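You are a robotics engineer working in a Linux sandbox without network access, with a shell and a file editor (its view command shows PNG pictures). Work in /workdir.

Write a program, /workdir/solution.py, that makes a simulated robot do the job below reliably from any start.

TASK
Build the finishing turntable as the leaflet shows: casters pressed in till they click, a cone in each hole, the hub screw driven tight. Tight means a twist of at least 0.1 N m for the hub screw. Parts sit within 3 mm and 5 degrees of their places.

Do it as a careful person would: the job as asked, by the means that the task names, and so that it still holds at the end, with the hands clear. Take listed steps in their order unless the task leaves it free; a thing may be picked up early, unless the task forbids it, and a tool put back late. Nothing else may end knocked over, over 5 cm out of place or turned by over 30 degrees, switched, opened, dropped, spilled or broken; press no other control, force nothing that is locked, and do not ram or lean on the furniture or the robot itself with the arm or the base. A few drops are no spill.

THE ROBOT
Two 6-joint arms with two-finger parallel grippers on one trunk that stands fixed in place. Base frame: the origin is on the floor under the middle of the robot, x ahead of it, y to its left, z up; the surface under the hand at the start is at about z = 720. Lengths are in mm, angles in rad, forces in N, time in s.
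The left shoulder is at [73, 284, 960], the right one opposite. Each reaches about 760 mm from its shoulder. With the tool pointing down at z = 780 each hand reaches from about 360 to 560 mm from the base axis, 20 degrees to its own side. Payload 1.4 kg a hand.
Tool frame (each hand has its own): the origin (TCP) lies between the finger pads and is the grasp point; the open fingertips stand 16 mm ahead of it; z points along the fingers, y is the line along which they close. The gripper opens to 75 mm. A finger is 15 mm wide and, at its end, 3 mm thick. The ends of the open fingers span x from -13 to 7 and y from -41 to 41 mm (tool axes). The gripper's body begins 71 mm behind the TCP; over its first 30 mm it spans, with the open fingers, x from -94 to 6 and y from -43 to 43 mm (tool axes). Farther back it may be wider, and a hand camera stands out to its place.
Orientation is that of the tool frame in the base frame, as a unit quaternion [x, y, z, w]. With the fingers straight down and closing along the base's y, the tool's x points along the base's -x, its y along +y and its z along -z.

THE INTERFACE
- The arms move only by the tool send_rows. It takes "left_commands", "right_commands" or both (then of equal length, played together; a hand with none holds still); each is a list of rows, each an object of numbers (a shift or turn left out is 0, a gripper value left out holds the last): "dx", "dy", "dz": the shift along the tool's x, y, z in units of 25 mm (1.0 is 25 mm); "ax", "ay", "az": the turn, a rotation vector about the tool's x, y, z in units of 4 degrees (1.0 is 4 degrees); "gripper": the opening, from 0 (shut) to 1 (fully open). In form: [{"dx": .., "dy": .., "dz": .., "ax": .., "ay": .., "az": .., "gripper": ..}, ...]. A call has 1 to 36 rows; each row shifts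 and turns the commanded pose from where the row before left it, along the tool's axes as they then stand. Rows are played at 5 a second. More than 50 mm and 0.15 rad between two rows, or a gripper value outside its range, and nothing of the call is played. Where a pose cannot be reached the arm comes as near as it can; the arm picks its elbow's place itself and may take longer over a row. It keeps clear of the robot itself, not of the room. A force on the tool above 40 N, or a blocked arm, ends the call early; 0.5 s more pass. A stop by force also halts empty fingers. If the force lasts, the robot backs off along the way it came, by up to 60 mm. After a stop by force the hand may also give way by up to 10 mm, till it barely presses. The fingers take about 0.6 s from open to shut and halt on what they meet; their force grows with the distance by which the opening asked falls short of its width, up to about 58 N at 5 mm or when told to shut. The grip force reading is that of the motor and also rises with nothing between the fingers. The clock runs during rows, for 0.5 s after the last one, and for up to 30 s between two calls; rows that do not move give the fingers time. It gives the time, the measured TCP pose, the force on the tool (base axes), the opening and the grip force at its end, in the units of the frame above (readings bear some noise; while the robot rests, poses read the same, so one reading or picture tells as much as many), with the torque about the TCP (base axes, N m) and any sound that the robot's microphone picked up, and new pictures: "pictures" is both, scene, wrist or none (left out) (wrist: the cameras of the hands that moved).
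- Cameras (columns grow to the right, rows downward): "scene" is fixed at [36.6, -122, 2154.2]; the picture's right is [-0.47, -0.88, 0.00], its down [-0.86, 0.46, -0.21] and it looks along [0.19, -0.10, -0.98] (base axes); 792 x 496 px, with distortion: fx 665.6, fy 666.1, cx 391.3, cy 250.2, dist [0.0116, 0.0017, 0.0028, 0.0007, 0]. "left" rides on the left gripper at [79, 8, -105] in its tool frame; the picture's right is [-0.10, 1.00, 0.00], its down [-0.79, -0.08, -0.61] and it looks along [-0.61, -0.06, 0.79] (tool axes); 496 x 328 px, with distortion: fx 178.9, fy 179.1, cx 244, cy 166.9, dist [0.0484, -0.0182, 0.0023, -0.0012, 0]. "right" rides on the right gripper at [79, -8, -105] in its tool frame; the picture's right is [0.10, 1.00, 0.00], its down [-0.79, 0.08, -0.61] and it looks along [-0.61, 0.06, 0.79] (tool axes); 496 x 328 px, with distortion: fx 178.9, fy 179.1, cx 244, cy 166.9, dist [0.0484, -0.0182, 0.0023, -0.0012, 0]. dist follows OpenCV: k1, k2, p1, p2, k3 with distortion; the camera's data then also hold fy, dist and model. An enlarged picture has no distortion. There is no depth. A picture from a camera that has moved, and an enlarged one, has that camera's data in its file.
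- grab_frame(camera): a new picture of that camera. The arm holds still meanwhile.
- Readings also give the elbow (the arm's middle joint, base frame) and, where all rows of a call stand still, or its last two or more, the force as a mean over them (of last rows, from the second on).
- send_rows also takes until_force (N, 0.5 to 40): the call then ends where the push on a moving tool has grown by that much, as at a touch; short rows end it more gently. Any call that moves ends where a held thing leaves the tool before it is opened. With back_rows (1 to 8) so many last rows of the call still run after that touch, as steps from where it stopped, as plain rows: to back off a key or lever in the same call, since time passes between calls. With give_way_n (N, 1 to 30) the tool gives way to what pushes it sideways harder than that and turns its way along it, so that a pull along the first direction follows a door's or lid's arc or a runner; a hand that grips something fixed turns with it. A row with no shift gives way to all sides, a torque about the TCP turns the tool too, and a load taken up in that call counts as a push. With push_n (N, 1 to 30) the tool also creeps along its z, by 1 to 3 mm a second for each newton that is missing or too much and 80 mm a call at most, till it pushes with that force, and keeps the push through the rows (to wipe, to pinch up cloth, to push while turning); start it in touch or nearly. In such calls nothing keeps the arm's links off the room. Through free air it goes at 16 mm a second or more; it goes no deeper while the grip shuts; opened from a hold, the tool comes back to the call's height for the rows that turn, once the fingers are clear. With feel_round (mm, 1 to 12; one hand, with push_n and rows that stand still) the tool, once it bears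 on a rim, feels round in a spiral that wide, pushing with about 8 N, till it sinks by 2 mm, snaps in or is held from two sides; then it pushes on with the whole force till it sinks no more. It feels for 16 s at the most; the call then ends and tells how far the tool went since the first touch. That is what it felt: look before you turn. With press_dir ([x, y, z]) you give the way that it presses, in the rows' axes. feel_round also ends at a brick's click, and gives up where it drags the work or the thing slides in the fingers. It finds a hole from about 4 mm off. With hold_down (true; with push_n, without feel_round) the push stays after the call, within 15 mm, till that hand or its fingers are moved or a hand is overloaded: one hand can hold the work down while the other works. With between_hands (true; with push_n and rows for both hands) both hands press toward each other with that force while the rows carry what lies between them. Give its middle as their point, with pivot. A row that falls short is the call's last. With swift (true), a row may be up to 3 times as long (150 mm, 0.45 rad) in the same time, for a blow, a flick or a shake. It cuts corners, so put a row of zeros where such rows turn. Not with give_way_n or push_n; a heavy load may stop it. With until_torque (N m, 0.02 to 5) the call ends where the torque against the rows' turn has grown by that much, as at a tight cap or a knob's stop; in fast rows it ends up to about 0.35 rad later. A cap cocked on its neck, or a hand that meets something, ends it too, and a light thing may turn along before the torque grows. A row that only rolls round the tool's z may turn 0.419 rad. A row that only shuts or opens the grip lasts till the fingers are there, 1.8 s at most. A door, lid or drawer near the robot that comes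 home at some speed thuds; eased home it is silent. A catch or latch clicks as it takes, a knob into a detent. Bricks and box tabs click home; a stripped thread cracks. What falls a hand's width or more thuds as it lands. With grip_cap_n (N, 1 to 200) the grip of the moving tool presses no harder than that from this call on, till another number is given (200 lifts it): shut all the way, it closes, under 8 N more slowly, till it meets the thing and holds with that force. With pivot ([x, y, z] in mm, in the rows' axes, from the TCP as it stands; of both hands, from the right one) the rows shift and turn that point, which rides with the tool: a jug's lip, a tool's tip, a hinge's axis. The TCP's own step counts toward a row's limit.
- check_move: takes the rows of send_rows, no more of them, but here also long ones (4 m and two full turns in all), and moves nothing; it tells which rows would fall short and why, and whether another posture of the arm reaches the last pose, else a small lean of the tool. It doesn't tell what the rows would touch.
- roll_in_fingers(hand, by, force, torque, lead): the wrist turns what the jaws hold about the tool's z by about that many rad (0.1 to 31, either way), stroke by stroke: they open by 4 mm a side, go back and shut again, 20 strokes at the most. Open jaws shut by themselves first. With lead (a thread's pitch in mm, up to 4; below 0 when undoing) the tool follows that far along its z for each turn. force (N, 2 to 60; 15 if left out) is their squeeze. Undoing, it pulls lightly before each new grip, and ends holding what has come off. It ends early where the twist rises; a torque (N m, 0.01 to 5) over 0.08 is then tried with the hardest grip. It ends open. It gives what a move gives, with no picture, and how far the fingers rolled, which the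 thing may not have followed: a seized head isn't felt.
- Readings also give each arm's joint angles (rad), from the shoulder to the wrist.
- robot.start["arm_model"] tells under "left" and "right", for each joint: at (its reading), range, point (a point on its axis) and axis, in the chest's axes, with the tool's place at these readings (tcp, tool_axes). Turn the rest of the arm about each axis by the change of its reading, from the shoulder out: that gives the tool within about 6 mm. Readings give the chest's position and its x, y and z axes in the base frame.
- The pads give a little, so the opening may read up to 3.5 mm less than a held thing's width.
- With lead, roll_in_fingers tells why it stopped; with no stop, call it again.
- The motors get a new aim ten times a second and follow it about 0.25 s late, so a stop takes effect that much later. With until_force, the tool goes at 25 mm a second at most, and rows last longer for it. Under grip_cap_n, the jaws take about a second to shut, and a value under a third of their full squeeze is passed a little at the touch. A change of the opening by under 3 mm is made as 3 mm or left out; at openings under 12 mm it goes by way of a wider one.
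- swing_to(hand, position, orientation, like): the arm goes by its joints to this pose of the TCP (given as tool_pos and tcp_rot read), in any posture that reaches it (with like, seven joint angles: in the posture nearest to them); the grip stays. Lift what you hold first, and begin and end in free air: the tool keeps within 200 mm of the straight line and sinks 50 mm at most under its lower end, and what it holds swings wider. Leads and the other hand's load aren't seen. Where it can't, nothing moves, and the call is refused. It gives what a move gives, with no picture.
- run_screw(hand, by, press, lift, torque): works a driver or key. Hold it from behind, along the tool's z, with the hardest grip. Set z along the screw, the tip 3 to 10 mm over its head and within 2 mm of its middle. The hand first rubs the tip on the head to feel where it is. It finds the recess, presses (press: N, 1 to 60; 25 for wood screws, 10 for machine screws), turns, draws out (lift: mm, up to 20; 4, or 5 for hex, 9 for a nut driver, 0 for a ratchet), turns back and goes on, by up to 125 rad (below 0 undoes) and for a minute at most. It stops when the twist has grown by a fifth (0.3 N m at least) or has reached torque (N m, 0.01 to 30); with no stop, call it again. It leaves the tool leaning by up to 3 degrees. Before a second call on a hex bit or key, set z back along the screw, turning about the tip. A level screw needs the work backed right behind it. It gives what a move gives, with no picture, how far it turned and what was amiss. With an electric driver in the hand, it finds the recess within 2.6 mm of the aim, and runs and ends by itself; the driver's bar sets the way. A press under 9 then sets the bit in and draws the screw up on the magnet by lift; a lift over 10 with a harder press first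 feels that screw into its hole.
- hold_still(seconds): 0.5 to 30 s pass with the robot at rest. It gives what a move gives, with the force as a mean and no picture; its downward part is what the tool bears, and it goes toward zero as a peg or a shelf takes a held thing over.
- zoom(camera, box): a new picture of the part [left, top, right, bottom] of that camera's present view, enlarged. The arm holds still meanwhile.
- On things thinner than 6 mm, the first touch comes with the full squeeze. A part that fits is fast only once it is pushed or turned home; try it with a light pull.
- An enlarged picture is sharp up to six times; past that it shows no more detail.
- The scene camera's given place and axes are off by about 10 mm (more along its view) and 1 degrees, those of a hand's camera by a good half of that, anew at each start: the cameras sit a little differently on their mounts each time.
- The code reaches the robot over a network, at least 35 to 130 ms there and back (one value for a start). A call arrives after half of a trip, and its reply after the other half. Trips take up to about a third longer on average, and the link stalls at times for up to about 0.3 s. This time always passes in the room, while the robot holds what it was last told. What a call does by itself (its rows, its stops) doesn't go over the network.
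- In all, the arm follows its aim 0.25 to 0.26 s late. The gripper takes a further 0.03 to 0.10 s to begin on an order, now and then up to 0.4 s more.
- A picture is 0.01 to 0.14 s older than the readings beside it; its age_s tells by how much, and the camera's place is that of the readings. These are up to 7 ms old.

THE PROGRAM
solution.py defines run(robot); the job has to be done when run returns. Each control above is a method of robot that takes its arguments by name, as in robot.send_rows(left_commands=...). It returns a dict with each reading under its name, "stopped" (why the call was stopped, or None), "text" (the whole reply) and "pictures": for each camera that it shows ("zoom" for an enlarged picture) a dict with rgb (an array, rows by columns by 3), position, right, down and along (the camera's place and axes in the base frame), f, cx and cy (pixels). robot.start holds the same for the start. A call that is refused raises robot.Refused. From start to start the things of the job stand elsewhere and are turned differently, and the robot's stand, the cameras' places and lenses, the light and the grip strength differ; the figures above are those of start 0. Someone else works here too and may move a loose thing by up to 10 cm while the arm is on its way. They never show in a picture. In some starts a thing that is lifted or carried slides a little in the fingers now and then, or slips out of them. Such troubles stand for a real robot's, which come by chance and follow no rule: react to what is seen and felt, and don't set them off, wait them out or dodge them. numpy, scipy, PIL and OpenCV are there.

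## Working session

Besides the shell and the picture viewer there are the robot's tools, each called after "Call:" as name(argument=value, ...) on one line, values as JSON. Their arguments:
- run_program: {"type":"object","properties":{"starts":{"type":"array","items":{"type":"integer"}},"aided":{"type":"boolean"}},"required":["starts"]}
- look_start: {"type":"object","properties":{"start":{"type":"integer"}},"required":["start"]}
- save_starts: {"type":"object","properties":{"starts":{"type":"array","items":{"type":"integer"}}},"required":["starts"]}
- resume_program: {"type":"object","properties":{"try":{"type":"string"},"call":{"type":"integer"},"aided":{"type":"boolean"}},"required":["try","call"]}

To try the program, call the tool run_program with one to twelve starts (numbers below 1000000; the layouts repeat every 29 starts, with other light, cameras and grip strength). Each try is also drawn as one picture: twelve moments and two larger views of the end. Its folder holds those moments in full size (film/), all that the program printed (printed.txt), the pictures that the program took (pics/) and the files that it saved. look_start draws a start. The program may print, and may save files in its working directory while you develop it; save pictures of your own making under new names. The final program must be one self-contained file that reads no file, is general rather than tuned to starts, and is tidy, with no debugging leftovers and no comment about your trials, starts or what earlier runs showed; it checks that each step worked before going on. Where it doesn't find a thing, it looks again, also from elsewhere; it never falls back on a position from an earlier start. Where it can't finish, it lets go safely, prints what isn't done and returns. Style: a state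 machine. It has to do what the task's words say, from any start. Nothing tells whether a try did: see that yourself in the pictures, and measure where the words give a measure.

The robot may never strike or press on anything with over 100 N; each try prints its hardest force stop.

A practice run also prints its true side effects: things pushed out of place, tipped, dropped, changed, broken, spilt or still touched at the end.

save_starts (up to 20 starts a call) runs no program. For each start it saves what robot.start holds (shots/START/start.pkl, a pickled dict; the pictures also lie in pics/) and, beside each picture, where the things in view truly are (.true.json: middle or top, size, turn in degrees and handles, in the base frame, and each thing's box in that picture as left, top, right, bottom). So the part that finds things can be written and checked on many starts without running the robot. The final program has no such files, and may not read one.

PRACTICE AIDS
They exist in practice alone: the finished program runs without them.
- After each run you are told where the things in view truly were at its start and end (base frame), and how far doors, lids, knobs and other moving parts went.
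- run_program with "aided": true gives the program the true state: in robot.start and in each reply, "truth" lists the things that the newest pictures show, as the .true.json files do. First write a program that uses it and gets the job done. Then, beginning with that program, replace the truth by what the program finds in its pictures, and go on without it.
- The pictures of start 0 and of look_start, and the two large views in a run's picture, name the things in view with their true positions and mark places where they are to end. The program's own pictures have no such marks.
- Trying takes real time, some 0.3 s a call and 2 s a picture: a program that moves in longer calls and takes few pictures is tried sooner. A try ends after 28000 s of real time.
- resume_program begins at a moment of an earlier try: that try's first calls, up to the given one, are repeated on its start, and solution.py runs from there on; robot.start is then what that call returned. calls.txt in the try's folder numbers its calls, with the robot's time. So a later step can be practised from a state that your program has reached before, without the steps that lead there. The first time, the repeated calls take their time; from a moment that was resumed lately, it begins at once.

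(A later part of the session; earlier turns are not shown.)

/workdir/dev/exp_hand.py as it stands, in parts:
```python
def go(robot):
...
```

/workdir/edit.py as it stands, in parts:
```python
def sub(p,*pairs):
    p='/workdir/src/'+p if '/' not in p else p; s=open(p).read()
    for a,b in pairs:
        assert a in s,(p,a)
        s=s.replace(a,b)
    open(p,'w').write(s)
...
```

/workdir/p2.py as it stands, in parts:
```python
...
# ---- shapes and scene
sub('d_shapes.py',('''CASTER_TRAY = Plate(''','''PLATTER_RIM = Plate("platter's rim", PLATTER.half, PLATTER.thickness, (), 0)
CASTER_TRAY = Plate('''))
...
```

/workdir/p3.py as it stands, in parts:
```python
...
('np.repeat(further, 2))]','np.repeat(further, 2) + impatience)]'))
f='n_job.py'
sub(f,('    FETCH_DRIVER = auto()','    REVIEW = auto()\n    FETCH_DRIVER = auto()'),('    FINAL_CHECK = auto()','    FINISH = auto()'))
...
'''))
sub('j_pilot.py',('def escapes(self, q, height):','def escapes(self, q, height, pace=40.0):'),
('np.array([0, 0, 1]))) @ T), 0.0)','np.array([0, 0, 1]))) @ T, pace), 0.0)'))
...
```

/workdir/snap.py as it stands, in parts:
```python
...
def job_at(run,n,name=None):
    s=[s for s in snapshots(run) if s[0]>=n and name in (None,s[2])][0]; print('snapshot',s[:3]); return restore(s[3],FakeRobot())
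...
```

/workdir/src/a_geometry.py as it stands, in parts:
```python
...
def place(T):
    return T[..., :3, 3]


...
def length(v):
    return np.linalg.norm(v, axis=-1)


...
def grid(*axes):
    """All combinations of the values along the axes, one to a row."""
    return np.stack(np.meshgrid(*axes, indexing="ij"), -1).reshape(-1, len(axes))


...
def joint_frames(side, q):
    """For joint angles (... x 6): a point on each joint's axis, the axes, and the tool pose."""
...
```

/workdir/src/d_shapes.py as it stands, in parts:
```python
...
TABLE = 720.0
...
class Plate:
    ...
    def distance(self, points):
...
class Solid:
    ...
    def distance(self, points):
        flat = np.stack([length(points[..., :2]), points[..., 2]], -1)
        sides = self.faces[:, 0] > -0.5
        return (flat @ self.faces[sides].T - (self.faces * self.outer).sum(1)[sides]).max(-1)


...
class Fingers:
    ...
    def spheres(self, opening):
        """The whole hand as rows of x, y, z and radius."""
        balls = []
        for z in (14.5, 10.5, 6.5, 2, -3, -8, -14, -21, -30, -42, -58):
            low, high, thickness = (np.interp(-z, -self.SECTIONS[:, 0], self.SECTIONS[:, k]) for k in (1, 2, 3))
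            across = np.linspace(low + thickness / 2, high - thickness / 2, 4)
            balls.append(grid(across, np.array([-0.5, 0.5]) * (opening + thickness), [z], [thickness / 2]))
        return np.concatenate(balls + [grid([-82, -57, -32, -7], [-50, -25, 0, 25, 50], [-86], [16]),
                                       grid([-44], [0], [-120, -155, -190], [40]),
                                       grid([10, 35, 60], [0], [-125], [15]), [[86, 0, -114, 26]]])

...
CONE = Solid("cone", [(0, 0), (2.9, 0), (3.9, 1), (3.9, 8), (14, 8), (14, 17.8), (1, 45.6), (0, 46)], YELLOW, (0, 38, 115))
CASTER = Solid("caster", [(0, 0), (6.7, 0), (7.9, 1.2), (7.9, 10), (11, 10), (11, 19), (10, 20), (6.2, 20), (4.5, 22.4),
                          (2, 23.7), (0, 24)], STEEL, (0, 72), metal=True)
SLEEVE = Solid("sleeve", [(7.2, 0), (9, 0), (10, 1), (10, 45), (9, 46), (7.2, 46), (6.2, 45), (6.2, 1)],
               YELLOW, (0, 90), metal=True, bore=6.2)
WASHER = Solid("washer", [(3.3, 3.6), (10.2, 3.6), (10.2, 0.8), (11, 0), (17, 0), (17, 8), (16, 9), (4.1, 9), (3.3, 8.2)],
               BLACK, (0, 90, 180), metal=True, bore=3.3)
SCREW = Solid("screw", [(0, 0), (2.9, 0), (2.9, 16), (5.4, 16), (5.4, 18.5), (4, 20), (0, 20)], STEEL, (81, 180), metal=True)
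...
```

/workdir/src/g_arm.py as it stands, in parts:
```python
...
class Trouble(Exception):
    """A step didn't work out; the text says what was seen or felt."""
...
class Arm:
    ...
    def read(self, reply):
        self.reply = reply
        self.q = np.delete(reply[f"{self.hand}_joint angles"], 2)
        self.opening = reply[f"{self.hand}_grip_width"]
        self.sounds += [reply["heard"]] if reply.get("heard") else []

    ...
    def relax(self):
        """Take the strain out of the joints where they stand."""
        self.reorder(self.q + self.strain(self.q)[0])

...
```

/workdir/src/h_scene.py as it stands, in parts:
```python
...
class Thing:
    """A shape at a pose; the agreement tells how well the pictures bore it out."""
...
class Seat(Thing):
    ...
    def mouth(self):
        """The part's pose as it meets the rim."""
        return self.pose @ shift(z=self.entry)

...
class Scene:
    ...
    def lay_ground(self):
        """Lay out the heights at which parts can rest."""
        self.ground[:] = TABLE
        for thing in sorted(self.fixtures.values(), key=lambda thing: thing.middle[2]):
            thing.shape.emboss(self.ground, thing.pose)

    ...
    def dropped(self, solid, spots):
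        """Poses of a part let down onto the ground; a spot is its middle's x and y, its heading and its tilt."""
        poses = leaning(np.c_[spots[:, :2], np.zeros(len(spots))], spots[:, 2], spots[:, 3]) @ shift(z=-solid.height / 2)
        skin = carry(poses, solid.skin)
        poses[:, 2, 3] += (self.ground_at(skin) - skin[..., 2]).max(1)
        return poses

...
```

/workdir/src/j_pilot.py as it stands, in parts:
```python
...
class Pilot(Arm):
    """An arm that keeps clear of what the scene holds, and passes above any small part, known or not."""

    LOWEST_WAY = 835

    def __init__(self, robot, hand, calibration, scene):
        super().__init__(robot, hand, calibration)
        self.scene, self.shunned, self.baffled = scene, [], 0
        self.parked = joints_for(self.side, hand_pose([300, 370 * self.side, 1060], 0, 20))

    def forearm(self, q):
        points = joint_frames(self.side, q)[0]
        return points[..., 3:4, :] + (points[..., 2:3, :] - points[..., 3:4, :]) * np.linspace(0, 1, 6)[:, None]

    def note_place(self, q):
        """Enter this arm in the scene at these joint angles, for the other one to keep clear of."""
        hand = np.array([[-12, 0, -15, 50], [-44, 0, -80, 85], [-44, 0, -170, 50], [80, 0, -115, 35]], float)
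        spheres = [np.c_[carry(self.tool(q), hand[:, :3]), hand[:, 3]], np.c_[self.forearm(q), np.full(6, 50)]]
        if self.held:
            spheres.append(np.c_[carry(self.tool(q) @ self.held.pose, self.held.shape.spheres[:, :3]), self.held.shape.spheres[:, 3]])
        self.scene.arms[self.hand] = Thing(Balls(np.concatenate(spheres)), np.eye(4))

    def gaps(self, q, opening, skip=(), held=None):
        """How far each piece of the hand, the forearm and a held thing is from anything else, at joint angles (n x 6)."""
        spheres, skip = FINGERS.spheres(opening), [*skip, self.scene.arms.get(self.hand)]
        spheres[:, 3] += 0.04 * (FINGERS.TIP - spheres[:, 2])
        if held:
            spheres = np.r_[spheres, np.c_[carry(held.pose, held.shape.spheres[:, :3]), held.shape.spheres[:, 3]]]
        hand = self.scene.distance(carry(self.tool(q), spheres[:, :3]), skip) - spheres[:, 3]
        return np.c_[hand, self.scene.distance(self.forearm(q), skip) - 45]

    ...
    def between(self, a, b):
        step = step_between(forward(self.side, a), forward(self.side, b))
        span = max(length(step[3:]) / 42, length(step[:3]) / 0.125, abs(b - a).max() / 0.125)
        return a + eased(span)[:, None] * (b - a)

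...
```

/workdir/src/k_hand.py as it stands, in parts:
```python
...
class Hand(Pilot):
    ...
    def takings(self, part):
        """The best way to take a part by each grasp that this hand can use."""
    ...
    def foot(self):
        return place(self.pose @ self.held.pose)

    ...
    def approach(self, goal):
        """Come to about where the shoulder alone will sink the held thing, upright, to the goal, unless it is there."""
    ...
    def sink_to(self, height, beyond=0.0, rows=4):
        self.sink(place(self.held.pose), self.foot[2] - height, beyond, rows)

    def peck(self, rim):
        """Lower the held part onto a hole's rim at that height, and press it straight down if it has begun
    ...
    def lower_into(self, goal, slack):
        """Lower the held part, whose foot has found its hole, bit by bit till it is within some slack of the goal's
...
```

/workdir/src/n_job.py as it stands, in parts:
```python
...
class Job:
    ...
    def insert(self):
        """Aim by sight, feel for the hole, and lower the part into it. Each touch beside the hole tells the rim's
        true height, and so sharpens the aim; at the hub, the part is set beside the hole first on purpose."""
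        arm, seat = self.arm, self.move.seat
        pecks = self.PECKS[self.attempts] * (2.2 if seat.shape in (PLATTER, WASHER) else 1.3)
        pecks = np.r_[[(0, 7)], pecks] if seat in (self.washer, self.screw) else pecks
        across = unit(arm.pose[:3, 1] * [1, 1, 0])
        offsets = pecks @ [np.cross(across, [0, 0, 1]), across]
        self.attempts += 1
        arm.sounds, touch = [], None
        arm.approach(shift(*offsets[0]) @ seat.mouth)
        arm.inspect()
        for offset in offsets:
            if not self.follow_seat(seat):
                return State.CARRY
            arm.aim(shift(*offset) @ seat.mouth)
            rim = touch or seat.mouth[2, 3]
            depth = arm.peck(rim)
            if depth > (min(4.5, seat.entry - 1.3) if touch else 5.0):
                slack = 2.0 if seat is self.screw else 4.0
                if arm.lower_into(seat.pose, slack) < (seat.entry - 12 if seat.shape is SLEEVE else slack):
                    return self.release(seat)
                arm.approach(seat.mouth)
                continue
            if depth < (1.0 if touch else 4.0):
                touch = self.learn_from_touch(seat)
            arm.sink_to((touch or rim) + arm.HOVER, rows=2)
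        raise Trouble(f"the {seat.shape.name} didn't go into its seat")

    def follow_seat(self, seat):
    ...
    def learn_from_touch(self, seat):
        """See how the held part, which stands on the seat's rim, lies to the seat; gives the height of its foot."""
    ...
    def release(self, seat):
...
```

```bash
cd /workdir && cat src/f_plates.py; sed -n 95,160p src/a_geometry.py; cat snap.py
```

```text
# ---------------------------------------------------------------- finding the wooden plates

def find_holes(view, height):
    """Dark round spots in wood, as rows of x, y and radius on a level plane."""
    red = view.smooth[..., 0]
    size = int(np.clip(26 * view.scale(view.at_height(view.size / 2, height)), 25, 121)) | 1
    around = cv2.morphologyEx(red, cv2.MORPH_CLOSE, np.ones((size, size), np.uint8))
    dark = ((red < 0.66 * around) & (around > 50) & (view.clear > 0)).astype(np.uint8)
    holes = []
    for contour in cv2.findContours(dark, cv2.RETR_LIST, cv2.CHAIN_APPROX_NONE)[0]:
        if not 8 <= len(contour) <= 4 * size:
            continue
        rim = view.at_height(contour[:, 0], height)[:, :2]
        middle = (rim.min(0) + rim.max(0)) / 2
        radii = length(rim - middle)
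        radius = radii.mean() + 0.5 / view.scale(np.r_[middle, height])
        if 2.5 < radius < 11.5 and radii.std() < 0.22 * radius:
            holes.append(np.r_[middle, radius])
    return np.array(holes).reshape(-1, 3)


def match_holes(plate, holes, least):
    """Ways to lay a plate's hole pattern on found holes: (pattern indices, found holes, heading, middle)."""
    found = holes[abs(holes[:, 2] / plate.hole_radius - 1) < 0.3]
    if not least <= len(found) <= 40:
        return []
    spots, pattern = found[:, 0] + 1j * found[:, 1], plate.holes[:, 0] + 1j * plate.holes[:, 1]
    i, j = np.triu_indices(len(spots), 1)
    a, b = np.nonzero(~np.eye(len(pattern), dtype=bool))
    factor = (spots[j] - spots[i])[:, None] / (pattern[b] - pattern[a])
    middle = spots[i][:, None] - factor * pattern[a]
    fits = abs(abs(factor) - 1) < 0.14
    factor, middle = factor[fits], middle[fits]
    gaps = abs((middle[:, None] + factor[:, None] * pattern)[..., None] - spots)
    near = gaps.min(2) < 7.0
    matches = []
    for k in np.argsort(-(near * (1 - gaps.min(2) / 30)).sum(1)):
        if near[k].sum() < least or len(matches) == 3:
            break
        if all(abs(middle[k] - other[3]) > 20 for other in matches):
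            matches.append((np.nonzero(near[k])[0], found[gaps[k].argmin(1)[near[k]]], np.angle(factor[k]), middle[k]))
    return matches


def find_plate(plate, view, holes, height, spread=(4.0, 15.0)):
    """The best fit of a plate whose underside is at about the given height, or None."""
    best = None
    prior = spread_matrix((spread[0], spread[0], 60), (100, 100, spread[1]))
    for indices, found, heading, middle in match_holes(plate, holes, 4):
        pixels = view.project(np.c_[found[:, :2], np.full(len(found), height + plate.thickness)])
        level = T = leaning([middle.real, middle.imag, height], np.degrees(heading), 0)
        points = np.array([plate.hole(index) for index in indices])
        for _ in range(4):
            gap = (pixels - view.project(carry(T, points))).ravel()
            J = np.array([(view.project(carry(nudged(T, 1e-4 * e), points)) - pixels).ravel() + gap
                          for e in np.eye(6)]).T / 1e-4
            T = nudged(T, np.linalg.solve(J.T @ J + prior, J.T @ gap + prior @ step_between(T, level)))
        square = len(plate.half) == 2 and plate.half[0] == plate.half[1]
        for angle in (0, 60, 120) if square else (0,):
            start = T @ turn(2, np.radians(angle))
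            fit = fit_pose(plate, start, [view], prior, (2.5, 1.5, 1.0), level @ turn(2, np.radians(angle)))
            if fit.in_sight > 0.45 and fit.support > 0.55 and (best is None or fit.support > best.support):
                best = fit
    return best


LEVEL = spread_matrix((0.05, 0.05, 30), (30, 30, 0.1))


def find_outline(plate, views, ignored, height, headings):
    """A plate's fit at the likeliest of some headings, told by its outline against the table, or None.
    The ignored cells of the coarse raster speak neither for nor against it."""
    seen, bare = from_above(views, height + plate.thickness, BARE)
    wooden = np.where((seen > 0.05) & ~ignored, 1 - 2 * bare, 0).astype(np.float32)
    span = COARSE.cell * np.arange(-34, 35)
    trials = []
    for heading in headings:
        depth = plate.distance(carry(turn(2, -np.radians(heading)), grid(span, span, plate.middle[:, 2]))).reshape(len(span), -1)
        inside, around = depth < -2, (depth > 4) & (depth < 20)
        match = cv2.filter2D(wooden, -1, (inside / inside.sum() - around / around.sum()).astype(np.float32))
        cell = np.unravel_index(match.argmax(), match.shape)
        trials.append((match.max(), leaning([*(COARSE.LOW + COARSE.cell * np.array(cell)), height], heading, 0)))
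    match, start = max(trials, key=lambda trial: trial[0])
    fits = [fit_pose(plate, start @ turn(2, angle), views, LEVEL, (8.0, 4.0, 2.0, 1.2)) for angle in (0, np.pi)]
    return max(fits, key=lambda fit: fit.support) if match > 0.7 else None


def likely_poses(shape, view, pose, span, spin, steps=4):
    """Distinct level poses, the likeliest first, that lie up to so many steps, a span (mm) and a spin (degrees) from a pose."""
    across = np.linspace(-span, span, 2 * steps + 1)
    gap = max(0.6 * span / steps, 1.5)
    x, y, angle = grid(across, across, np.linspace(-spin, spin, 2 * int(spin / (1.3 * gap)) + 1)).T
    poses, edges = shift(x, y) @ pose @ turn(2, np.radians(angle)), shape.edges(view, pose)
    merit = np.concatenate([edge_score(edges, some, view, gap) for some in np.array_split(poses, len(poses) // 1000 + 1)])
    merit -= 0.01 * ((x ** 2 + y ** 2) / span ** 2 + (angle / max(spin, 1)) ** 2)
    while merit.max() > -1:
        best = merit.argmax()
        yield poses[best]
        merit[(np.hypot(x - x[best], y - y[best]) < 4 * gap) & (abs(angle - angle[best]) < 3 * gap)] = -1


def cone_votes(view, poses):
    """How yellow (-1 to 1; 0 if hidden) a view is where cones would stand at these poses."""
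    uv = view.project(carry(poses, np.r_[ring(9, 15, 8), ring(6, 24, 6), ring(2, 33, 3)]))
    return (view.open_at(uv) * (2 * sample(view.colours()[..., YELLOW].copy(), uv) - 1)).mean(-1)


def turn_platter(view, T, filled):
    """The platter's pose, turned to suit the cones and empty holes that a view shows;
    filled tells in which holes cones are expected."""
    angles = np.arange(0, 360, 1.5)
    turned = T @ turn(2, np.radians(angles))
    poses = turned @ shift(*PLATTER.hole(0))
    cones = cone_votes(view, poses @ shift(z=-8))
    holes = edge_score(Edges.circle(PLATTER.hole_radius, 0, 16, contrast=1), poses, view.without_yellow(), 1.3) - 0.3
    away = np.minimum(angles, 360 - angles)
    merit = -0.15 * np.minimum(away / 15, 1) - 0.15 * np.minimum(away / 60, 1.5)
    for k, full in enumerate(filled):
        merit += np.roll(np.maximum(cones * (1 if full else 0.6), holes * (0.6 if full else 1)), -k * len(angles) // 6)
    return turned[merit.argmax()]


def find_driver(views):
    """The poses of the driver's block and of the driver standing in it, or None."""
    bars = []
    for view in views:
        maps = view.colours()
        beside_green = cv2.dilate((maps[..., GREEN] > 0.7).astype(np.uint8), disc(view.focal / 18))
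        rows, columns = np.nonzero(maps[..., RED] * beside_green * view.clear)
        if len(rows) > 3:
            bars.append((view, view.at_height([np.median(columns), np.median(rows)], DRIVER.REST + DRIVER.BAR[:, 2].mean())))
    if not bars:
        return None
    views, bar = [view for view, _ in bars], np.median([point for _, point in bars], axis=0)
    across = np.arange(-45, 46, 3.0)
    spots = grid(bar[0] + across, bar[1] + across, [TABLE], range(0, 180, 10))
    poses = leaning(spots[:, :3], spots[:, 3], 0)
    scores = np.zeros(len(poses))
    for heading in range(0, 180, 10):
        some = spots[:, 3] == heading
        scores[some] = sum(edge_score(BLOCK.edges(view, placed(poses[some][0], bar * [1, 1, 0] + [0, 0, TABLE])), poses[some], view, 3.0)
                           for view in views)
    block = fit_pose(BLOCK, poses[scores.argmax()], views, LEVEL, (5.0, 3.0, 1.5, 1.0))
    away = place(block.pose) - bar
    start = leaning([*place(block.pose)[:2], DRIVER.REST], np.degrees(np.arctan2(away[1], away[0])), 0)
    driver = fit_pose(DRIVER, start, views, spread_matrix((0.5, 0.5, 10), 0.5))
    return (block.pose, driver.pose) if block.support > 0.35 else None


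def pin(view, shape, pose, others):
    """Shift a view's camera so that it shows a shape at its pose; other things help to find it."""
    across = np.arange(-7, 7.1, 0.7)
    moves = shift(*(grid(across, across, [0]) @ view.pose[:3, :3].T).T)
    scores = sum(edge_score(thing.edges(view, T), moves @ T, view, 0.8) for thing, T in [(shape, pose), *others])
    view.pose = inverse(moves[scores.argmax()]) @ view.pose
    fit = fit_pose(shape, pose, [view], spread_matrix(1, (2, 2, 0.3), view.pose[:3, :3]), (2.0, 1.2, 0.8, 0.6))
    view.pose = shift(*(carry(pose, shape.middle) - carry(fit.pose, shape.middle))[0]) @ view.pose
    return fit.support


def find_bit(views, guess, span):
    """The pose of the driver's bit, up to a span (mm) off the guess, and how well the views bear it out."""
    lines = []
    for view in views:
        sight = unit((place(guess) - view.eye) * [1, 1, 0])
        poses = np.array([nudged(guess, np.r_[sight * np.radians(lean), np.cross([0, 0, offset], sight)])
                          for offset, lean in grid(np.arange(-span, span, 0.4), np.arange(-4, 4.1, 0.4))])
        start = poses[edge_score(SHAFT.edges(view, guess), poses, view, 0.6).argmax()]
        lines.append(fit_pose(SHAFT, start, [view], spread_matrix(1, (3, 3, 0.1)), (1.5, 1, 0.6)))
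    information = spread_matrix(4, (10, 10, 0.01)) + sum(line.information for line in lines)
    pose = nudged(guess, np.linalg.solve(information, sum(line.information @ step_between(guess, line.pose) for line in lines)))
    poses = pose @ shift(z=np.arange(-span, span, 0.4))
    pose = poses[sum(edge_score(BIT.edges(view, pose), poses, view, 0.8) for view in views).argmax()]
    pose = fit_pose(BIT, pose, views, spread_matrix(0.01, (0.01, 0.01, 2)), (1.5, 1, 0.6)).pose
    return pose, min(line.support for line in lines)

def leaning(position, heading, tilt):
    """Pose whose z leans by tilt toward the compass heading (degrees); its y stays level."""
    return placed(turn(2, np.radians(heading)) @ turn(1, np.radians(tilt)), position)


FINGERS_DOWN = np.diag([-1.0, 1.0, -1.0, 1.0])


def hand_pose(position, yaw, pitch):
    """Tool pose whose fingers point down and, by pitch, toward the heading yaw (degrees)."""
    return leaning(position, yaw, -np.asarray(pitch)) @ FINGERS_DOWN


# ---------------------------------------------------------------- arm kinematics

SIDES = {"left": 1.0, "right": -1.0}
SHOULDER_OUT, UPPER_ARM, FOREARM, WRIST = 20.0, 264.0, (245.0, 60.0), 74.0
WRIST_TO_TCP = np.array([44.0, 0.0, 166.25])
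JOINT_LOW = np.array([-2.583, -1.535, 0.50, -1.535, 0.035, -2.059])
JOINT_HIGH = np.array([3.019, 2.059, 3.054, 1.535, 3.106, 2.059])


def shoulder(side):
    return np.array([60.0, 300.0 * side, 960.0])


def joint_frames(side, q):
    """For joint angles (... x 6): a point on each joint's axis, the axes, and the tool pose."""
    q = np.asarray(q, float)
    links = ((shift(*shoulder(side)), 2, -side, 0.0), (shift(SHOULDER_OUT), 1, 1.0, 0.0),
             (shift(z=UPPER_ARM), 1, 1.0, np.pi / 2), (shift(FOREARM[0], 0, FOREARM[1]), 1, 1.0, np.pi / 2),
             (shift(z=-WRIST), 0, side, np.pi / 2), (np.eye(4), 2, side, 0.0))
    T, points, axes = np.eye(4), [], []
    for k, (link, axis, sense, zero) in enumerate(links):
        T = T @ link @ turn(axis, sense * (q[..., k] - zero))
        points.append(place(T))
        axes.append(sense * T[..., :3, axis])
    return np.stack(points, -2), np.stack(axes, -2), T @ FINGERS_DOWN @ shift(*WRIST_TO_TCP)


def forward(side, q):
    return joint_frames(side, q)[2]


def joints_for(side, T):
    """Elbow-up joint angles for tool pose(s) T; an arm too short for it comes out straight."""
    wrist = place(T) - T[..., :3, :3] @ WRIST_TO_TCP - shoulder(side)
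    swing = np.arctan2(wrist[..., 1], wrist[..., 0])
    M = turn(2, -swing) @ T @ FINGERS_DOWN
    pitch = np.arctan2(M[..., 0, 2], M[..., 2, 2])
    out = length(wrist[..., :2]) - SHOULDER_OUT + WRIST * np.sin(pitch)
    up = wrist[..., 2] + WRIST * np.cos(pitch)
    fore = np.hypot(*FOREARM)
    cosine = np.clip((out ** 2 + up ** 2 - UPPER_ARM ** 2 - fore ** 2) / (2 * UPPER_ARM * fore), -1, 1)
    bend = np.arccos(cosine)
    lift = np.arctan2(out, up) - np.arctan2(fore * np.sin(bend), UPPER_ARM + fore * cosine)
    elbow = bend + np.arctan2(FOREARM[1], FOREARM[0])
    return np.stack([-side * swing, lift, elbow, pitch + np.pi - lift - elbow,
                     np.pi / 2 - side * np.arcsin(np.clip(M[..., 1, 2], -1, 1)),
                     side * np.arctan2(M[..., 1, 0], M[..., 1, 1])], -1)


def joint_room(q):
    """How far (rad) the joints are from their nearest end."""
    return np.minimum(q - JOINT_LOW, JOINT_HIGH - q).min(-1)
import sys,time,os
from devtools import *
exec(source()); exec(open('dev/rec.py').read()); exec(open('dev/job.py').read())
class FakeRobot:
    Refused=KeyError; n=t=0; truth=None
def job_at(run,n,name=None):
    s=[s for s in snapshots(run) if s[0]>=n and name in (None,s[2])][0]; print('snapshot',s[:3]); return restore(s[3],FakeRobot())
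def views(run,a,b=None):
    out=[]
    with open(f'/workdir/runs/{run}/views.pkl','rb') as f:
        while True:
            try: t=pickle.load(f)
            except Exception: break
            n=t[8].get('n',0)
            if n>(b or a): break
            if n>=a:
                p=dict(t[1],rgb=cv2.imdecode(t[1]['rgb'],1)); v=View(p,*t[2:6]); v.pose,v.tool=t[6:8]; v.tag=t[0]; v.more=t[8]; v.n=n; out.append(v)
    return out
def draw(v,things,k=1,col=(255,255,0)):
    im=cv2.resize(np.ascontiguousarray(v.rgb[...,::-1]),None,fx=k,fy=k)
    for t in things:
        if v.scale(t.middle)<50:
            for u in t.shape.edges(v,t.pose).seen(v,t.pose)[1]:
                if abs(u).max()<3000: cv2.circle(im,tuple(np.rint((u+.5)*k-.5).astype(int)),1,col,-1)
    cv2.putText(im,f'{v.n} {v.tag}',(4,22),0,.7,(0,255,255),2)
    return im
```

```bash
cd /workdir && cat dev/job.py; cat t16.py; cat t52.py; cat edit.py
```

```text
# ---- dev wrapper for the whole job
import zlib as _zl, io as _io, os as _os, resource as _res
NAMES={'painting cone':CONE,'ball caster':CASTER,'bronze sleeve':SLEEVE,'hub washer':WASHER,'hub screw':SCREW,'turntable platter':PLATTER,'turntable base':BASE}
SHAPES={s.name:s for s in (BASE,PLATTER,PLATTER_RIM,CASTER_TRAY,CONE_TRAY,HUB_TRAY,BLOCK,DRIVER,HEAD,*KIT)}
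_G=globals()
class _P(_pk.Pickler):
    def persistent_id(s,o):
        if o is s.job.robot: return ('robot',)
        if o is s.job.scene.ground: return ('ground',)
        if isinstance(o,(Plate,Solid,Driver)): return ('shape',o.name)
        if isinstance(o,type) and _G.get(o.__name__) is o: return ('class',o.__name__)
        if isinstance(o,np.ndarray) and o.dtype==np.uint8 and o.ndim==3: return ('zeros',o.shape)
class _U(_pk.Unpickler):
    def persistent_load(s,p):
        return {'robot':lambda:s.robot,'ground':lambda:np.zeros(FINE.shape,np.float32),'shape':lambda:SHAPES[p[1]],'class':lambda:_G[p[1]],'zeros':lambda:np.zeros(p[1],np.uint8)}[p[0]]()
def snapshot(job,state):
    b=_io.BytesIO(); p=_P(b); p.job=job; p.dump(job)
    with open('states.pkl','ab') as f: _pk.dump((job.robot.n,job.robot.t,state.name,_zl.compress(b.getvalue())),f)
def snapshots(run):
    with open(f'/workdir/runs/{run}/states.pkl','rb') as f:
        while True:
            try: yield _pk.load(f)
            except Exception: return
def restore(blob,robot):
    u=_U(_io.BytesIO(_zl.decompress(blob))); u.robot=robot; job=u.load(); job.scene.lay_ground()
    class R: start=_pk.load(open('/workdir/runs/014_start0/log.pkl','rb'))[2]
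    fresh=Job(R)
    for a,b in [(job,fresh),(job.cell,fresh.cell),(job.scene,fresh.scene),*zip(job.cell.arms.values(),fresh.cell.arms.values())]:
        for k,v in vars(b).items():
            if k not in vars(a) and k not in ('steps','filled','cones'): setattr(a,k,v)
    return job
def f1(x): return '('+' '.join('%.1f'%v for v in np.ravel(x))+')'
def f0(x): return '('+' '.join('%.0f'%v for v in np.ravel(x))+')'
def true_near(robot,shape,p):
    ts=[t for t in robot.truth or [] if NAMES.get(t['name']) is shape]
    if not ts: return ''
    t=min(ts,key=lambda t:length(np.array(t['centre'])-p)); return f"T{f0(t['centre'])}t{t['tilt']}"
def around(cls,name,after):
    f=getattr(cls,name) if not isinstance(cls,dict) else cls[name]
    def g(*a,**k):
        t0=_time.process_time(); r=f(*a,**k); after(r,_time.process_time()-t0,*a,**k); return r
    if isinstance(cls,dict): cls[name]=g
    else: setattr(cls,name,g)
def say(*a): print('   ',*a)
def instrument(robot):
    S={'state':''}
    def kept(v,dt,a,*b,**k): keep(S['state'],v,n=robot.n,held=a.held and (a.held.shape.name,a.held.pose))
    around(Arm,'picture',kept)
    around(Hand,'peck',lambda r,dt,a,rim:say('peck depth %.1f'%r,'#%d'%robot.n))
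    steer=Arm.steer
    def st2(a,target,point,tol,*b):
        n=robot.n; m0=target-place(a.pose@shift(*point)); steer(a,target,point,tol,*b); m=target-place(a.pose@shift(*point)); w=a.sinking(point)[0]
        if np.max(tol)>3: m,m0=[np.r_[(x+w*x[2])[:2],x[2]] for x in (m,m0)]
        say('steer',robot.n-n,f1(m0),'->',f1(m),'tilt %.1f'%tilt_of(a.pose@a.held.pose) if a.held else '','J3 %.2f'%a.q[2])
    Arm.steer=st2
    touch=Hand.touch_at
    def tch(a,h):
        b=a.foot; touch(a,h); m=a.foot-place(S['job'].move.seat.mouth); say('touch corr',f1(a.foot-b),'miss',f1(m[:2]))
    Hand.touch_at=tch
    around(Cell,'relate_platter',lambda r,dt,c,a,h:say('touch platter miss',f1(a.foot-place(S['job'].move.seat.mouth))))
    def filled(r,dt,seat,views):
        fit=fit_pose(seat,np.eye(4) if r is None else r,views,spread_matrix(4,3),(4.0,2.5,1.5,1.0,0.6) if r is None else (0.6,))
        say('seat',seat.holds(r),'%.1f mm %.1f deg %.2f'%(length(carry(fit.pose,seat.shape.middle)-seat.shape.middle)[0],tilt_of(fit.pose),fit.support),f1([cone_votes(v,fit.pose) for v in views]) if seat.shape is CONE else '',f0(seat.middle),true_near(robot,seat.shape,seat.middle))
    around(Seat,'find',filled)
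    around(Hand,'lower_into',lambda r,dt,a,g,s:say('lowered %.1f'%r,'#%d'%robot.n))

    def insp(r,dt,a):
        p=a.held.pose; say('held %.2f'%r,f1(a.pinched(p)),'lean %.1f %.1f'%(np.degrees(np.arctan2(p[0,2],-p[2,2])),np.degrees(np.arcsin(p[1,2]))),'h %.1f'%((a.pinched(p)-place(p))@p[:3,2]),'w',a.opening)
    around(Hand,'inspect',insp)
    around(Cell,'fit_plate',lambda r,dt,c,plate,view,*b:say('plate',plate.name,'%.2f'%r.support,'sight %.2f'%r.in_sight,f1(step_between(c.scene.fixtures[plate].pose,r.pose)[2:]*[57.3,1,1,1]),'#%d'%robot.n))
    around(_G,'find_parts',lambda r,dt,sc,*b:say('found %.0fs'%dt,'; '.join(f'{p.shape.name}{f0(p.middle)}t{tilt_of(p.pose):.0f} a{p.agreement:.2f} {true_near(robot,p.shape,p.middle) if len(r)<5 else ""}' for p in r)))
    around(_G,'relocate',lambda r,dt,sc,part,*b:say('reloc',None if r is None else f1(place(r)-place(part.pose))))
    def pm(m,dt,c,part,*b):
        say('plan %.0fs'%dt,m and f"{m.arm.hand} cost {m.cost:.1f} {'seat' if m.seat else 'TABLE'}{f0(place(m.setting@m.grasp))} t{tilt_of(m.setting@m.grasp):.0f} slant {180-tilt_of(m.taking):.0f}/{180-tilt_of(m.setting):.0f} open {m.opening}")
    around(_G,'plan_move',pm)
    around(_G,'pin',lambda r,dt,*b:say('pin %.2f'%r))
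    around(_G,'find_bit',lambda r,dt,v,g,s:say('bit %.2f'%r[1],'vs guess',f1(place(r[0])-place(g)),'miss',f1(place(r[0])-place(S['job'].screw_top)),'tilt %.1f'%tilt_of(r[0])))
    around(Hand,'grip',lambda r,dt,a,p:say('grip',a.opening))
    around(Calibration,'find_fingers',lambda r,dt,c,h,v:say('fingers',h,r))
    read=Arm.read
    def rd(a,reply):
        if reply.get('heard') and reply is not getattr(a,'reply',None): say('HEARD',reply['heard'],'#%d'%robot.n)
        read(a,reply)
    Arm.read=rd
    step=Job.step
    def st(job,state):
        S['state']=state.name; S['job']=job
        if job.cell.survey is None: snapshot(job,state)
        print(f'#{robot.n} {robot.t:.0f}s cpu{_time.process_time():.0f} {state.name}',job.free[0].shape.name if job.free else '',len(job.free))
        age=(_time.time()-T0)/60
        alive=[d for d in _os.listdir('..') if d[:3]==_os.path.basename(_os.getcwd())[:3] and _os.path.exists(f'../{d}/out.txt') and not _os.path.exists(f'../{d}/done')]
        if STOP(job,state) or age>CAP or (age>SOFT and len(alive)<=FEW) or job.troubles>TROUBLES and not job.quitting:
            print('STOPPED age %.0f'%age); raise SystemError('stop')
        return step(job,state)
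    Job.step=st
    for name in [s.name.lower() for s in State if s is not State.DONE]:
        def wrap(f):
            def g(job):
                try: return f(job)
                except (ValueError,IndexError): _tb.print_exc(file=_sys.stdout); raise
            return g
        setattr(Job,name,wrap(getattr(Job,name)))
    return S
def verdict(robot):
    robot.grab_frame(camera='scene'); T=robot.truth or []
    get=lambda n:[t for t in T if t['name']==n]
    for n in NAMES:
        print('END',n,' '.join(f"{f0(t['centre'])}t{t['tilt']}" for t in get(n)))
    print('END',[(t['name'][-5:],t['centre'],t.get('tilt',t.get('now'))) for t in T if 'screwdriver' in t['name']])
STOP,CAP,SOFT,FEW,TROUBLES=(lambda job,state:False),85,62,2,12
T0=_time.time()
def go(robot):
    S=instrument(robot)
    try:
        if robot.start['time_s']>0:
            run=open('/workdir/resume.txt').read().split()[0]; t=robot.start['time_s']
            n,t0,name,blob=min(snapshots(run),key=lambda s:abs(s[1]-t)+1e-9*s[0]); print('resumed',n,t0,t,name)
            job=restore(blob,robot); robot.n,robot.t=n,t
            job.run(State[name])
        else: Job(robot).run()
    except SystemError: pass
    finally:
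        print('END t %.0f calls %d cpu %.0f mem %d'%(robot.t,robot.n,_time.process_time(),_res.getrusage(0).ru_maxrss/1024))
        print('END wall %.0f min'%((_time.time()-T0)/60)); open('done','w')
        if robot.truth: verdict(robot)
from data import *
import resource
from t8 import truth_things
for run in sys.argv[1:]:
    c=load_cell(run); sc=c.scene; sc.loose=[]; V=[v for v in kept(run,View) if v.tag=='survey']
    for v in V: c.calibration.locate(v)
    t0=time.time(); c.notice(V,dict(KIT),np.array([200.0, -130.0, TABLE]), 720); TT=truth_things(c,run)
    print(run,'%.0fs'%(time.time()-t0),len(V),resource.getrusage(0).ru_maxrss//1024)
    for t in TT:
        p=min([p for p in sc.loose if p.shape is t.shape],key=lambda p:length(p.middle-t.middle),default=None)
        if p is None or length(p.middle-t.middle)>15: print('  missed',t.shape.name,t.middle.round(),t.t['tilt'])
    for p in sc.loose:
        if p.shape is SCREW or min(length(p.middle-t.middle) for t in TT if t.shape is p.shape)>15: print('  extra',p.shape.name,p.middle.round(),'%.2f'%p.agreement)
exec(open('snap.py').read())
from t35 import calls
import glob
for d in sorted(glob.glob('runs/03[01]_start*')):
    run=d[5:]; s=next(snapshots(run),None); job=restore(s[3],FakeRobot()); sc=job.scene
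    stop=min([s[0] for s in snapshots(run) if s[2]=='FETCH_DRIVER']+[9999]); out=[]
    R=[(n,c[2]) for n,c in calls(run) if c[0]!='zoom' and 60<n<stop]
    for hand,arm in job.cell.arms.items():
        q=np.array([np.delete(r[hand+'_joint angles'],2) for n,r in R]); P,A,T=joint_frames(arm.side,q)
        off=place(arm.tool(q))-place(T)
        H=(P[:,4]+off)[:,None]+arm.side*A[:,4,None]*np.array([45,78])[:,None]
        g=(sc.fixtures[DRIVER].distance(H)-38).min(1); c=(H[...,2]-sc.clutter[COARSE.index(H)]-38).min(1); w=(H[...,1]-sc.wall-38).min(1)
        out.append('%s drv %.0f #%d clutter %.0f wall %.0f'%(hand[0],g.min(),R[g.argmin()][0],c.min(),w.min()))
    print(run,*out)
def sub(p,*pairs):
    p='/workdir/src/'+p if '/' not in p else p; s=open(p).read()
    for a,b in pairs:
        assert a in s,(p,a)
        s=s.replace(a,b)
    open(p,'w').write(s)
def between(p,a,b,new):
    p='/workdir/src/'+p if '/' not in p else p; s=open(p).read(); i=s.index(a); j=s.index(b,i+1) if b else len(s)
    open(p,'w').write(s[:i]+new+s[j:])
```

```bash
cd /workdir && sed -i "s/if c\[0\]!='zoom' and 60<n<stop/if 'left_joint angles' in c[2] and 60<n<stop/" t52.py && timeout 500 python t52.py 2>&1 | tail -30; cat t44.py; cat t50.py
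```

```text
030_start0 l drv 296 #571 clutter 289 wall 617 r drv 15 #328 clutter 56 wall 19
030_start10 l drv 135 #183 clutter 70 wall 439 r drv 28 #900 clutter 125 wall 70
030_start11 l drv 21 #290 clutter 59 wall 254 r drv 51 #467 clutter 115 wall 49
030_start13 l drv 14 #960 clutter -57 wall 299 r drv 62 #945 clutter 104 wall 45
030_start19 l drv 295 #428 clutter 185 wall 530 r drv 56 #447 clutter 160 wall 18
030_start2 l drv 23 #592 clutter 59 wall 289 r drv -7 #870 clutter 150 wall 47
030_start21 l drv 246 #528 clutter 82 wall 422 r drv 34 #548 clutter 132 wall 27
030_start25 l drv 307 #393 clutter 127 wall 671 r drv 31 #588 clutter 80 wall 54
030_start6 l drv 195 #605 clutter 66 wall 486 r drv 31 #579 clutter 76 wall 20
030_start7 l drv 212 #508 clutter 159 wall 492 r drv 37 #288 clutter 111 wall 47
030_start9 l drv 314 #441 clutter 122 wall 589 r drv 55 #319 clutter 163 wall 34
031_start1 l drv 205 #361 clutter 192 wall 456 r drv 66 #181 clutter 160 wall 18
031_start12 l drv 141 #731 clutter 72 wall 405 r drv 29 #1432 clutter 27 wall -32
031_start14 l drv 53 #327 clutter 89 wall 254 r drv 43 #878 clutter 62 wall 40
031_start15 l drv 27 #439 clutter 111 wall 193 r drv 23 #614 clutter 107 wall -13
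031_start17 l drv 386 #379 clutter 69 wall 655 r drv 12 #813 clutter 76 wall -11
031_start18 l drv 169 #611 clutter 111 wall 347 r drv 8 #730 clutter 136 wall 46
031_start22 l drv 25 #665 clutter 144 wall 154 r drv 35 #349 clutter 108 wall -2
031_start26 l drv 34 #244 clutter 157 wall 190 r drv 7 #394 clutter 177 wall -9
031_start3 l drv 21 #718 clutter 91 wall 184 r drv 31 #630 clutter 97 wall -8
031_start4 l drv 184 #608 clutter 149 wall 417 r drv -19 #1214 clutter 102 wall 42
031_start8 l drv 18 #108 clutter 127 wall 113 r drv 30 #400 clutter 133 wall -14
exec(open('snap.py').read())
import glob,json
# which parts of which layouts can be taken (nominal calibration, true places)
job=job_at('030_start19',0,'EXAMINE')
for s in snapshots('030_start19'):
    if s[2]=='EXAMINE':
        j=restore(s[3],FakeRobot())
        if j.part.middle[0]>690: job=j; print(s[:3]); break
part=job.part; print(part.middle,tilt_of(part.pose),heading_of(part.pose),[ (t.shape.name,f0(t.middle)) for t in [*job.scene.loose,*job.scene.fixtures.values()] if length(t.middle-part.middle)<160])
arm=job.cell.arms['right']; job.cell.make_way
grasps,pad=arm.grasps(part.shape); poses=ways_round(part.pose); T=(poses@inverse(grasps)[:,None]).reshape(-1,4,4)
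ok=(T[:,2,2]<-0.3)&(abs(T[:,2,1])<0.5); T=T[ok]
q,fine=arm.reaches(T,0.0); T,q=T[fine],q[fine]
g=arm.gaps(q,29,[part,*job.scene.arms.values()]); sl=180-tilt_of(T); lift=arm.reaches(raised(T,30),0.03)[1]
print(len(T),'clutter',job.scene.clutter[COARSE.index(part.middle+grid([-120,-80,-40,0,40],[-40,0,40],[0]))].reshape(5,3).round().tolist())
for k in np.argsort(-g.min(1))[:10]: print('slant %.0f gap %.1f #%d J3 %.2f room %.2f lift %d x %.1f'%(sl[k],g[k].min(),g[k].argmin(),q[k,2],joint_room(q[k]),lift[k],T[k,2,0]))
exec(open('snap.py').read())
from t35 import calls
import glob
for d in sorted(glob.glob('runs/03[01]_start*')):
    run=d[5:]; s=next(snapshots(run),None)
    if not s: continue
    job=restore(s[3],FakeRobot()); F=job.scene.fixtures


    hd=lambda P:np.degrees(np.arctan2(P[1,0],P[0,0]))
    print(run,'est %.0f block %.0f'%(hd(F[DRIVER].pose),hd(F[BLOCK].pose)),'hub' if HUB_TRAY in F else 'NOHUB',[s.name for s in (CASTER_TRAY,CONE_TRAY) if s not in F])
```

```bash
cd /workdir && cat > e1.py <<'EOF'
from edit import *
# hand model
sub('d_shapes.py',("""        return np.concatenate(balls + [grid([-82, -57, -32, -7], [-50, -25, 0, 25, 50], [-86], [16]),
                                       grid([-44], [0], [-120, -155, -190], [40]),
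                                       grid([10, 35, 60], [0], [-125], [15]), [[86, 0, -114, 26]]])""",
"""        heels = grid([-92], np.outer([-1, 1], opening / 2 + np.array([2, 21])).ravel(), [-54], [2])
        return np.concatenate(balls + [heels, grid([-82, -57, -32, -7], [-50, -25, 0, 25, 50], [-86], [16]),
                                       grid([-44], [0], [-120, -155, -190], [40]),
                                       grid([10, 35, 60], [0], [-125], [15]), [[86, 0, -114, 18]]])"""))
between('j_pilot.py','    def forearm(self, q):','    def note_place','''    def links(self, q):
        """Points along the forearm, and in the motor that stands out from the wrist."""
        points, axes, tool = joint_frames(self.side, q)
        forearm = points[..., 3:4, :] + (points[..., 2:3, :] - points[..., 3:4, :]) * np.linspace(0, 1, 6)[:, None]
        wrist = points[..., 4, :] + place(self.tool(q)) - place(tool)
        return np.concatenate([forearm, wrist[..., None, :] + self.side * axes[..., 4:5, :] * [[45], [76]]], -2)

''')
sub('j_pilot.py',("    LOWEST_WAY = 835\n","    LOWEST_WAY, LINK_RADII = 835, np.repeat([45, 38], [6, 2])\n"),
("np.c_[self.forearm(q), np.full(6, 50)]","np.c_[self.links(q), self.LINK_RADII + 5]"),
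("self.scene.distance(self.forearm(q), skip) - 45]","self.scene.distance(self.links(q), skip) - self.LINK_RADII]"),
("How far each piece of the hand, the forearm and a held thing","How far each piece of the hand, a held thing and the links"))
# insert
between('n_job.py',"            rim = touch or seat.mouth[2, 3]\n","        raise Trouble(f\"the {seat.shape.name} didn't go into its seat\")","""            rim = touch or seat.mouth[2, 3]
            depth, pegged = arm.peck(rim), seat.buried and length(offset) < 6
            if depth > (2.0 if pegged else min(4.5, seat.entry - 1.3) if touch else 5.0):
                slack = 2.0 if seat is self.screw else 4.0
                enough = seat.entry - 12 if seat.shape is SLEEVE else slack
                if arm.lower_into(seat.pose, slack) < enough or touch and seat.shape in (CASTER, CONE) and arm.foot[2] < touch - 3:
                    return self.release(seat)
                depth = rim - arm.foot[2]
            if depth < (1.0 if touch else 3.5 if pegged else 4.0):
                touch = self.learn_from_touch(seat)
            arm.relax()
            arm.sink_to((touch or rim) + arm.HOVER, rows=2)
""")
EOF
python e1.py; grep -n "forearm" src/*.py *.py dev/*.py | grep -v "^e1\|^solution" | head
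```

```text
src/j_pilot.py:14:        """Points along the forearm, and in the motor that stands out from the wrist."""
src/j_pilot.py:16:        forearm = points[..., 3:4, :] + (points[..., 2:3, :] - points[..., 3:4, :]) * np.linspace(0, 1, 6)[:, None]
src/j_pilot.py:18:        return np.concatenate([forearm, wrist[..., None, :] + self.side * axes[..., 4:5, :] * [[45], [76]]], -2)
t23.py:7:        g=a.gaps(q[None],a.opening,held=a.held)[0]; print(place(a.tool(q)).round(),round(g.min()),g.argmin(),len(g),a.forearm(q)[[0,-1]].round().tolist())
t46.py:20:print('forearm',(sc.distance(arm.forearm(q),list(sc.arms.values()))-45).round())
```

```bash
cd /workdir && cat > e1.py <<'EOF'
from edit import *
between('n_job.py',"            rim = touch or seat.mouth[2, 3]\n","    def follow_seat","""            rim = touch or seat.mouth[2, 3]
            depth, pegged = arm.peck(rim), seat.buried and length(offset) < 6
            if depth > (2.0 if pegged else min(4.5, seat.entry - 1.3) if touch else 5.0):
                if self.lower(seat, touch):
                    return self.release(seat)
                depth = rim - arm.foot[2]
                if depth > 3.5:
                    arm.approach(seat.mouth)
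                    continue
            if depth < (1.0 if touch else 4.0):
                touch = self.learn_from_touch(seat)
            arm.sink_to((touch or rim) + arm.HOVER, rows=2)
        raise Trouble(f"the {seat.shape.name} didn't go into its seat")

    def lower(self, seat, touch):
        \"\"\"Lower the held part, and tell whether it has gone in far enough to be let go. A touch is the rim's felt height.\"\"\"
        slack = 2.0 if seat is self.screw else 4.0
        if self.arm.lower_into(seat.pose, slack) < (seat.entry - 12 if seat.shape is SLEEVE else slack):
            return True
        return touch is not None and seat.shape in (CASTER, CONE) and self.arm.foot[2] < touch - 3

""")
EOF
python e1.py; cat > t53.py <<'EOF'
exec(open('snap.py').read())
# reach for each shape and rest, in free space
job=job_at('031_start26',0,'EXAMINE'); sc=job.scene; sc.loose=[]; sc.fixtures={}; sc.arms={}; sc.clutter[:]=TABLE; sc.wall=-2000; sc.lay_ground()
arm=job.cell.arms['right']; arm.shunned=[]
for shape in (CASTER,CONE,SLEEVE,WASHER,SCREW):
    for tilt in shape.rests:
        out=[]
        for head in ([0] if tilt%180==0 else [0,45,90,135,180]):
            lo,hi=560,700
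            while hi-lo>4:
                r=(lo+hi)/2; p=Thing(shape,sc.dropped(shape,np.array([[60+r,-300,head,tilt]]))[0])
                if len(arm.takings(p).costs): lo=r
                else: hi=r
            out.append(int(lo+60))
        print(shape.name,tilt,out,flush=True)
EOF
time python t53.py
```

```text
snapshot (62, 98.6, 'EXAMINE')
caster 0 [757]
caster 72 [757, 757, 698, 757, 757]
cone 0 [757]
cone 38 [757, 757, 687, 718, 757]
cone 115 [757, 753, 698, 757, 753]
sleeve 0 [757]
sleeve 90 [757, 757, 698, 757, 757]
washer 0 [755]
washer 90 [757, 757, 698, 757, 757]
washer 180 [755]
screw 81 [746, 733, 692, 731, 751]
screw 180 [738]
real	0m14.554s
user	0m14.478s
sys	0m0.196s
```

```bash
cd /workdir && sed -i 's/lo,hi=560,700/lo,hi=580,780/; s/int(lo+60)/int(lo)/' t53.py && python t53.py; grep -n "no hand\|found" runs/031_start26/out.txt | tail -8 | cut -c1-220;  grep -n "no hand" runs/030_start19/out.txt | tail -2 | cut -c1-220
```

```text
snapshot (62, 98.6, 'EXAMINE')
caster 0 [698]
caster 72 [701, 705, 639, 698, 711]
cone 0 [698]
cone 38 [711, 705, 626, 658, 701]
cone 115 [720, 692, 636, 708, 692]
sleeve 0 [730]
sleeve 90 [711, 714, 639, 714, 711]
washer 0 [695]
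washer 90 [701, 708, 636, 708, 701]
washer 180 [695]
screw 81 [686, 673, 630, 670, 692]
screw 180 [676]
284:    found 2s 
287:    found 1s cone(351 -305 741)t38 a0.94 T(352 -298 743)t0
290:    found 3s cone(295 71 745)t0 a1.20 ; cone(289 7 745)t0 a1.19 ; washer(303 256 742)t0 a1.26 ; cone(337 -25 732)t115 a1.02 ; screw(279 114 724)t81 a1.46 
293:    found 0s 
296:    found 2s washer(303 258 742)t0 a1.23 T(294 259 742)t0; sleeve(244 264 743)t0 a0.92 T(236 265 743)t0; screw(278 117 724)t81 a1.67 
299:    found 4s 
302:    found 4s 
305:    found 3s 
194:EXAMINE: no hand can move the caster at [ 710. -561.  732.]
200:EXAMINE: no hand can move the caster at [ 712. -563.  733.]
```

```bash
cd /workdir && sed -n '150,200p' runs/031_start26/out.txt | cut -c1-170 | grep -v "steer\|plate\|held"; grep "^END" runs/031_start26/out.txt | cut -c1-200; cat t49.py
```

```text
    peck depth 6.1 #312
    lowered 3.9 #312
#315 540s cpu81 CLICK caster 12
    HEARD snap #324
#326 564s cpu82 CHOOSE caster 11
#326 564s cpu82 EXAMINE caster 11
    found 0s 
    found 0s 
#331 576s cpu83 SEARCH caster 11
    found 1s cone(644 -266 745)t0 a1.09 T(638 -261 743)t0; caster(760 -142 732)t0 a1.27 T(752 -137 732)t0
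#337 580s cpu85 CHOOSE caster 11
#337 580s cpu85 EXAMINE caster 11
    found 0s caster(758 -141 732)t0 a1.25 T(752 -137 732)t0
#340 586s cpu86 PLAN caster 11
    plan 0s None
PLAN: no hand can move the caster at [ 758. -141.  732.]
#340 586s cpu86 RECOVER caster 11
#342 589s cpu86 CHOOSE caster 11
#342 589s cpu86 EXAMINE caster 11
    found 0s caster(759 -142 733)t0 a1.28 T(752 -137 732)t0
#345 592s cpu87 PLAN caster 11
    plan 0s None
PLAN: no hand can move the caster at [ 759. -142.  733.]
#345 592s cpu87 RECOVER caster 11
#347 595s cpu87 CHOOSE caster 11
#347 595s cpu87 EXAMINE caster 11
    found 0s caster(760 -142 733)t0 a1.26 T(752 -137 732)t0
#350 597s cpu87 PLAN caster 11
    plan 0s None
PLAN: no hand can move the caster at [ 760. -142.  733.]
#350 597s cpu88 RECOVER caster 11
#352 600s cpu88 CHOOSE caster 11
#352 600s cpu88 EXAMINE caster 11
    found 0s caster(758 -141 732)t0 a1.27 T(752 -137 732)t0
#355 602s cpu88 PLAN caster 11
    plan 0s None
PLAN: no hand can move the caster at [ 758. -141.  732.]
#355 602s cpu88 RECOVER caster 11
#357 605s cpu88 CHOOSE caster 11
#357 605s cpu88 EXAMINE caster 11
    found 0s caster(760 -141 733)t0 a1.27 T(752 -137 732)t0
#360 608s cpu89 PLAN caster 11
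    plan 0s None
PLAN: no hand can move the caster at [ 760. -141.  733.]
#360 608s cpu89 RECOVER caster 11
#362 610s cpu89 CHOOSE caster 11
#362 610s cpu89 EXAMINE caster 11
END t 936 calls 585 cpu 176 mem 281
END wall 24 min
END painting cone (352 -298 743)t0 (330 -21 730)t115 (288 75 743)t0 (506 -215 753)t0 (282 10 743)t0 (638 -261 743)t0
END ball caster (438 122 743)t0 (752 -137 732)t0 (499 30 743)t0 (548 129 743)t0 (552 65 743)t0 (491 157 743)t0
END bronze sleeve (236 265 743)t0
END hub washer (294 259 742)t0
END hub screw 
END turntable platter (483 401 734)t0
END turntable base (495 94 753)t0
END []
exec(open('snap.py').read())
from t35 import calls
run,n=sys.argv[1],int(sys.argv[2]); job=job_at(run,n)
seen={}
for m,c in calls(run):
    if m>n+10: break
    if c[2].get('truth') and c[0]=='zoom':
        for t in c[2]['truth']:
            if m>n-int(sys.argv[3]): seen[t['name'],round(t['centre'][0]/8),round(t['centre'][1]/8)]=(m,t['centre'],t.get('tilt'))
for k,v in sorted(seen.items()): print(k[0],v)
for t in [*job.scene.fixtures.values(),*job.scene.loose]: print(t.shape.name,f0(t.middle),'t%.0f a%.2f'%(tilt_of(t.pose),t.agreement),end='; ')
```

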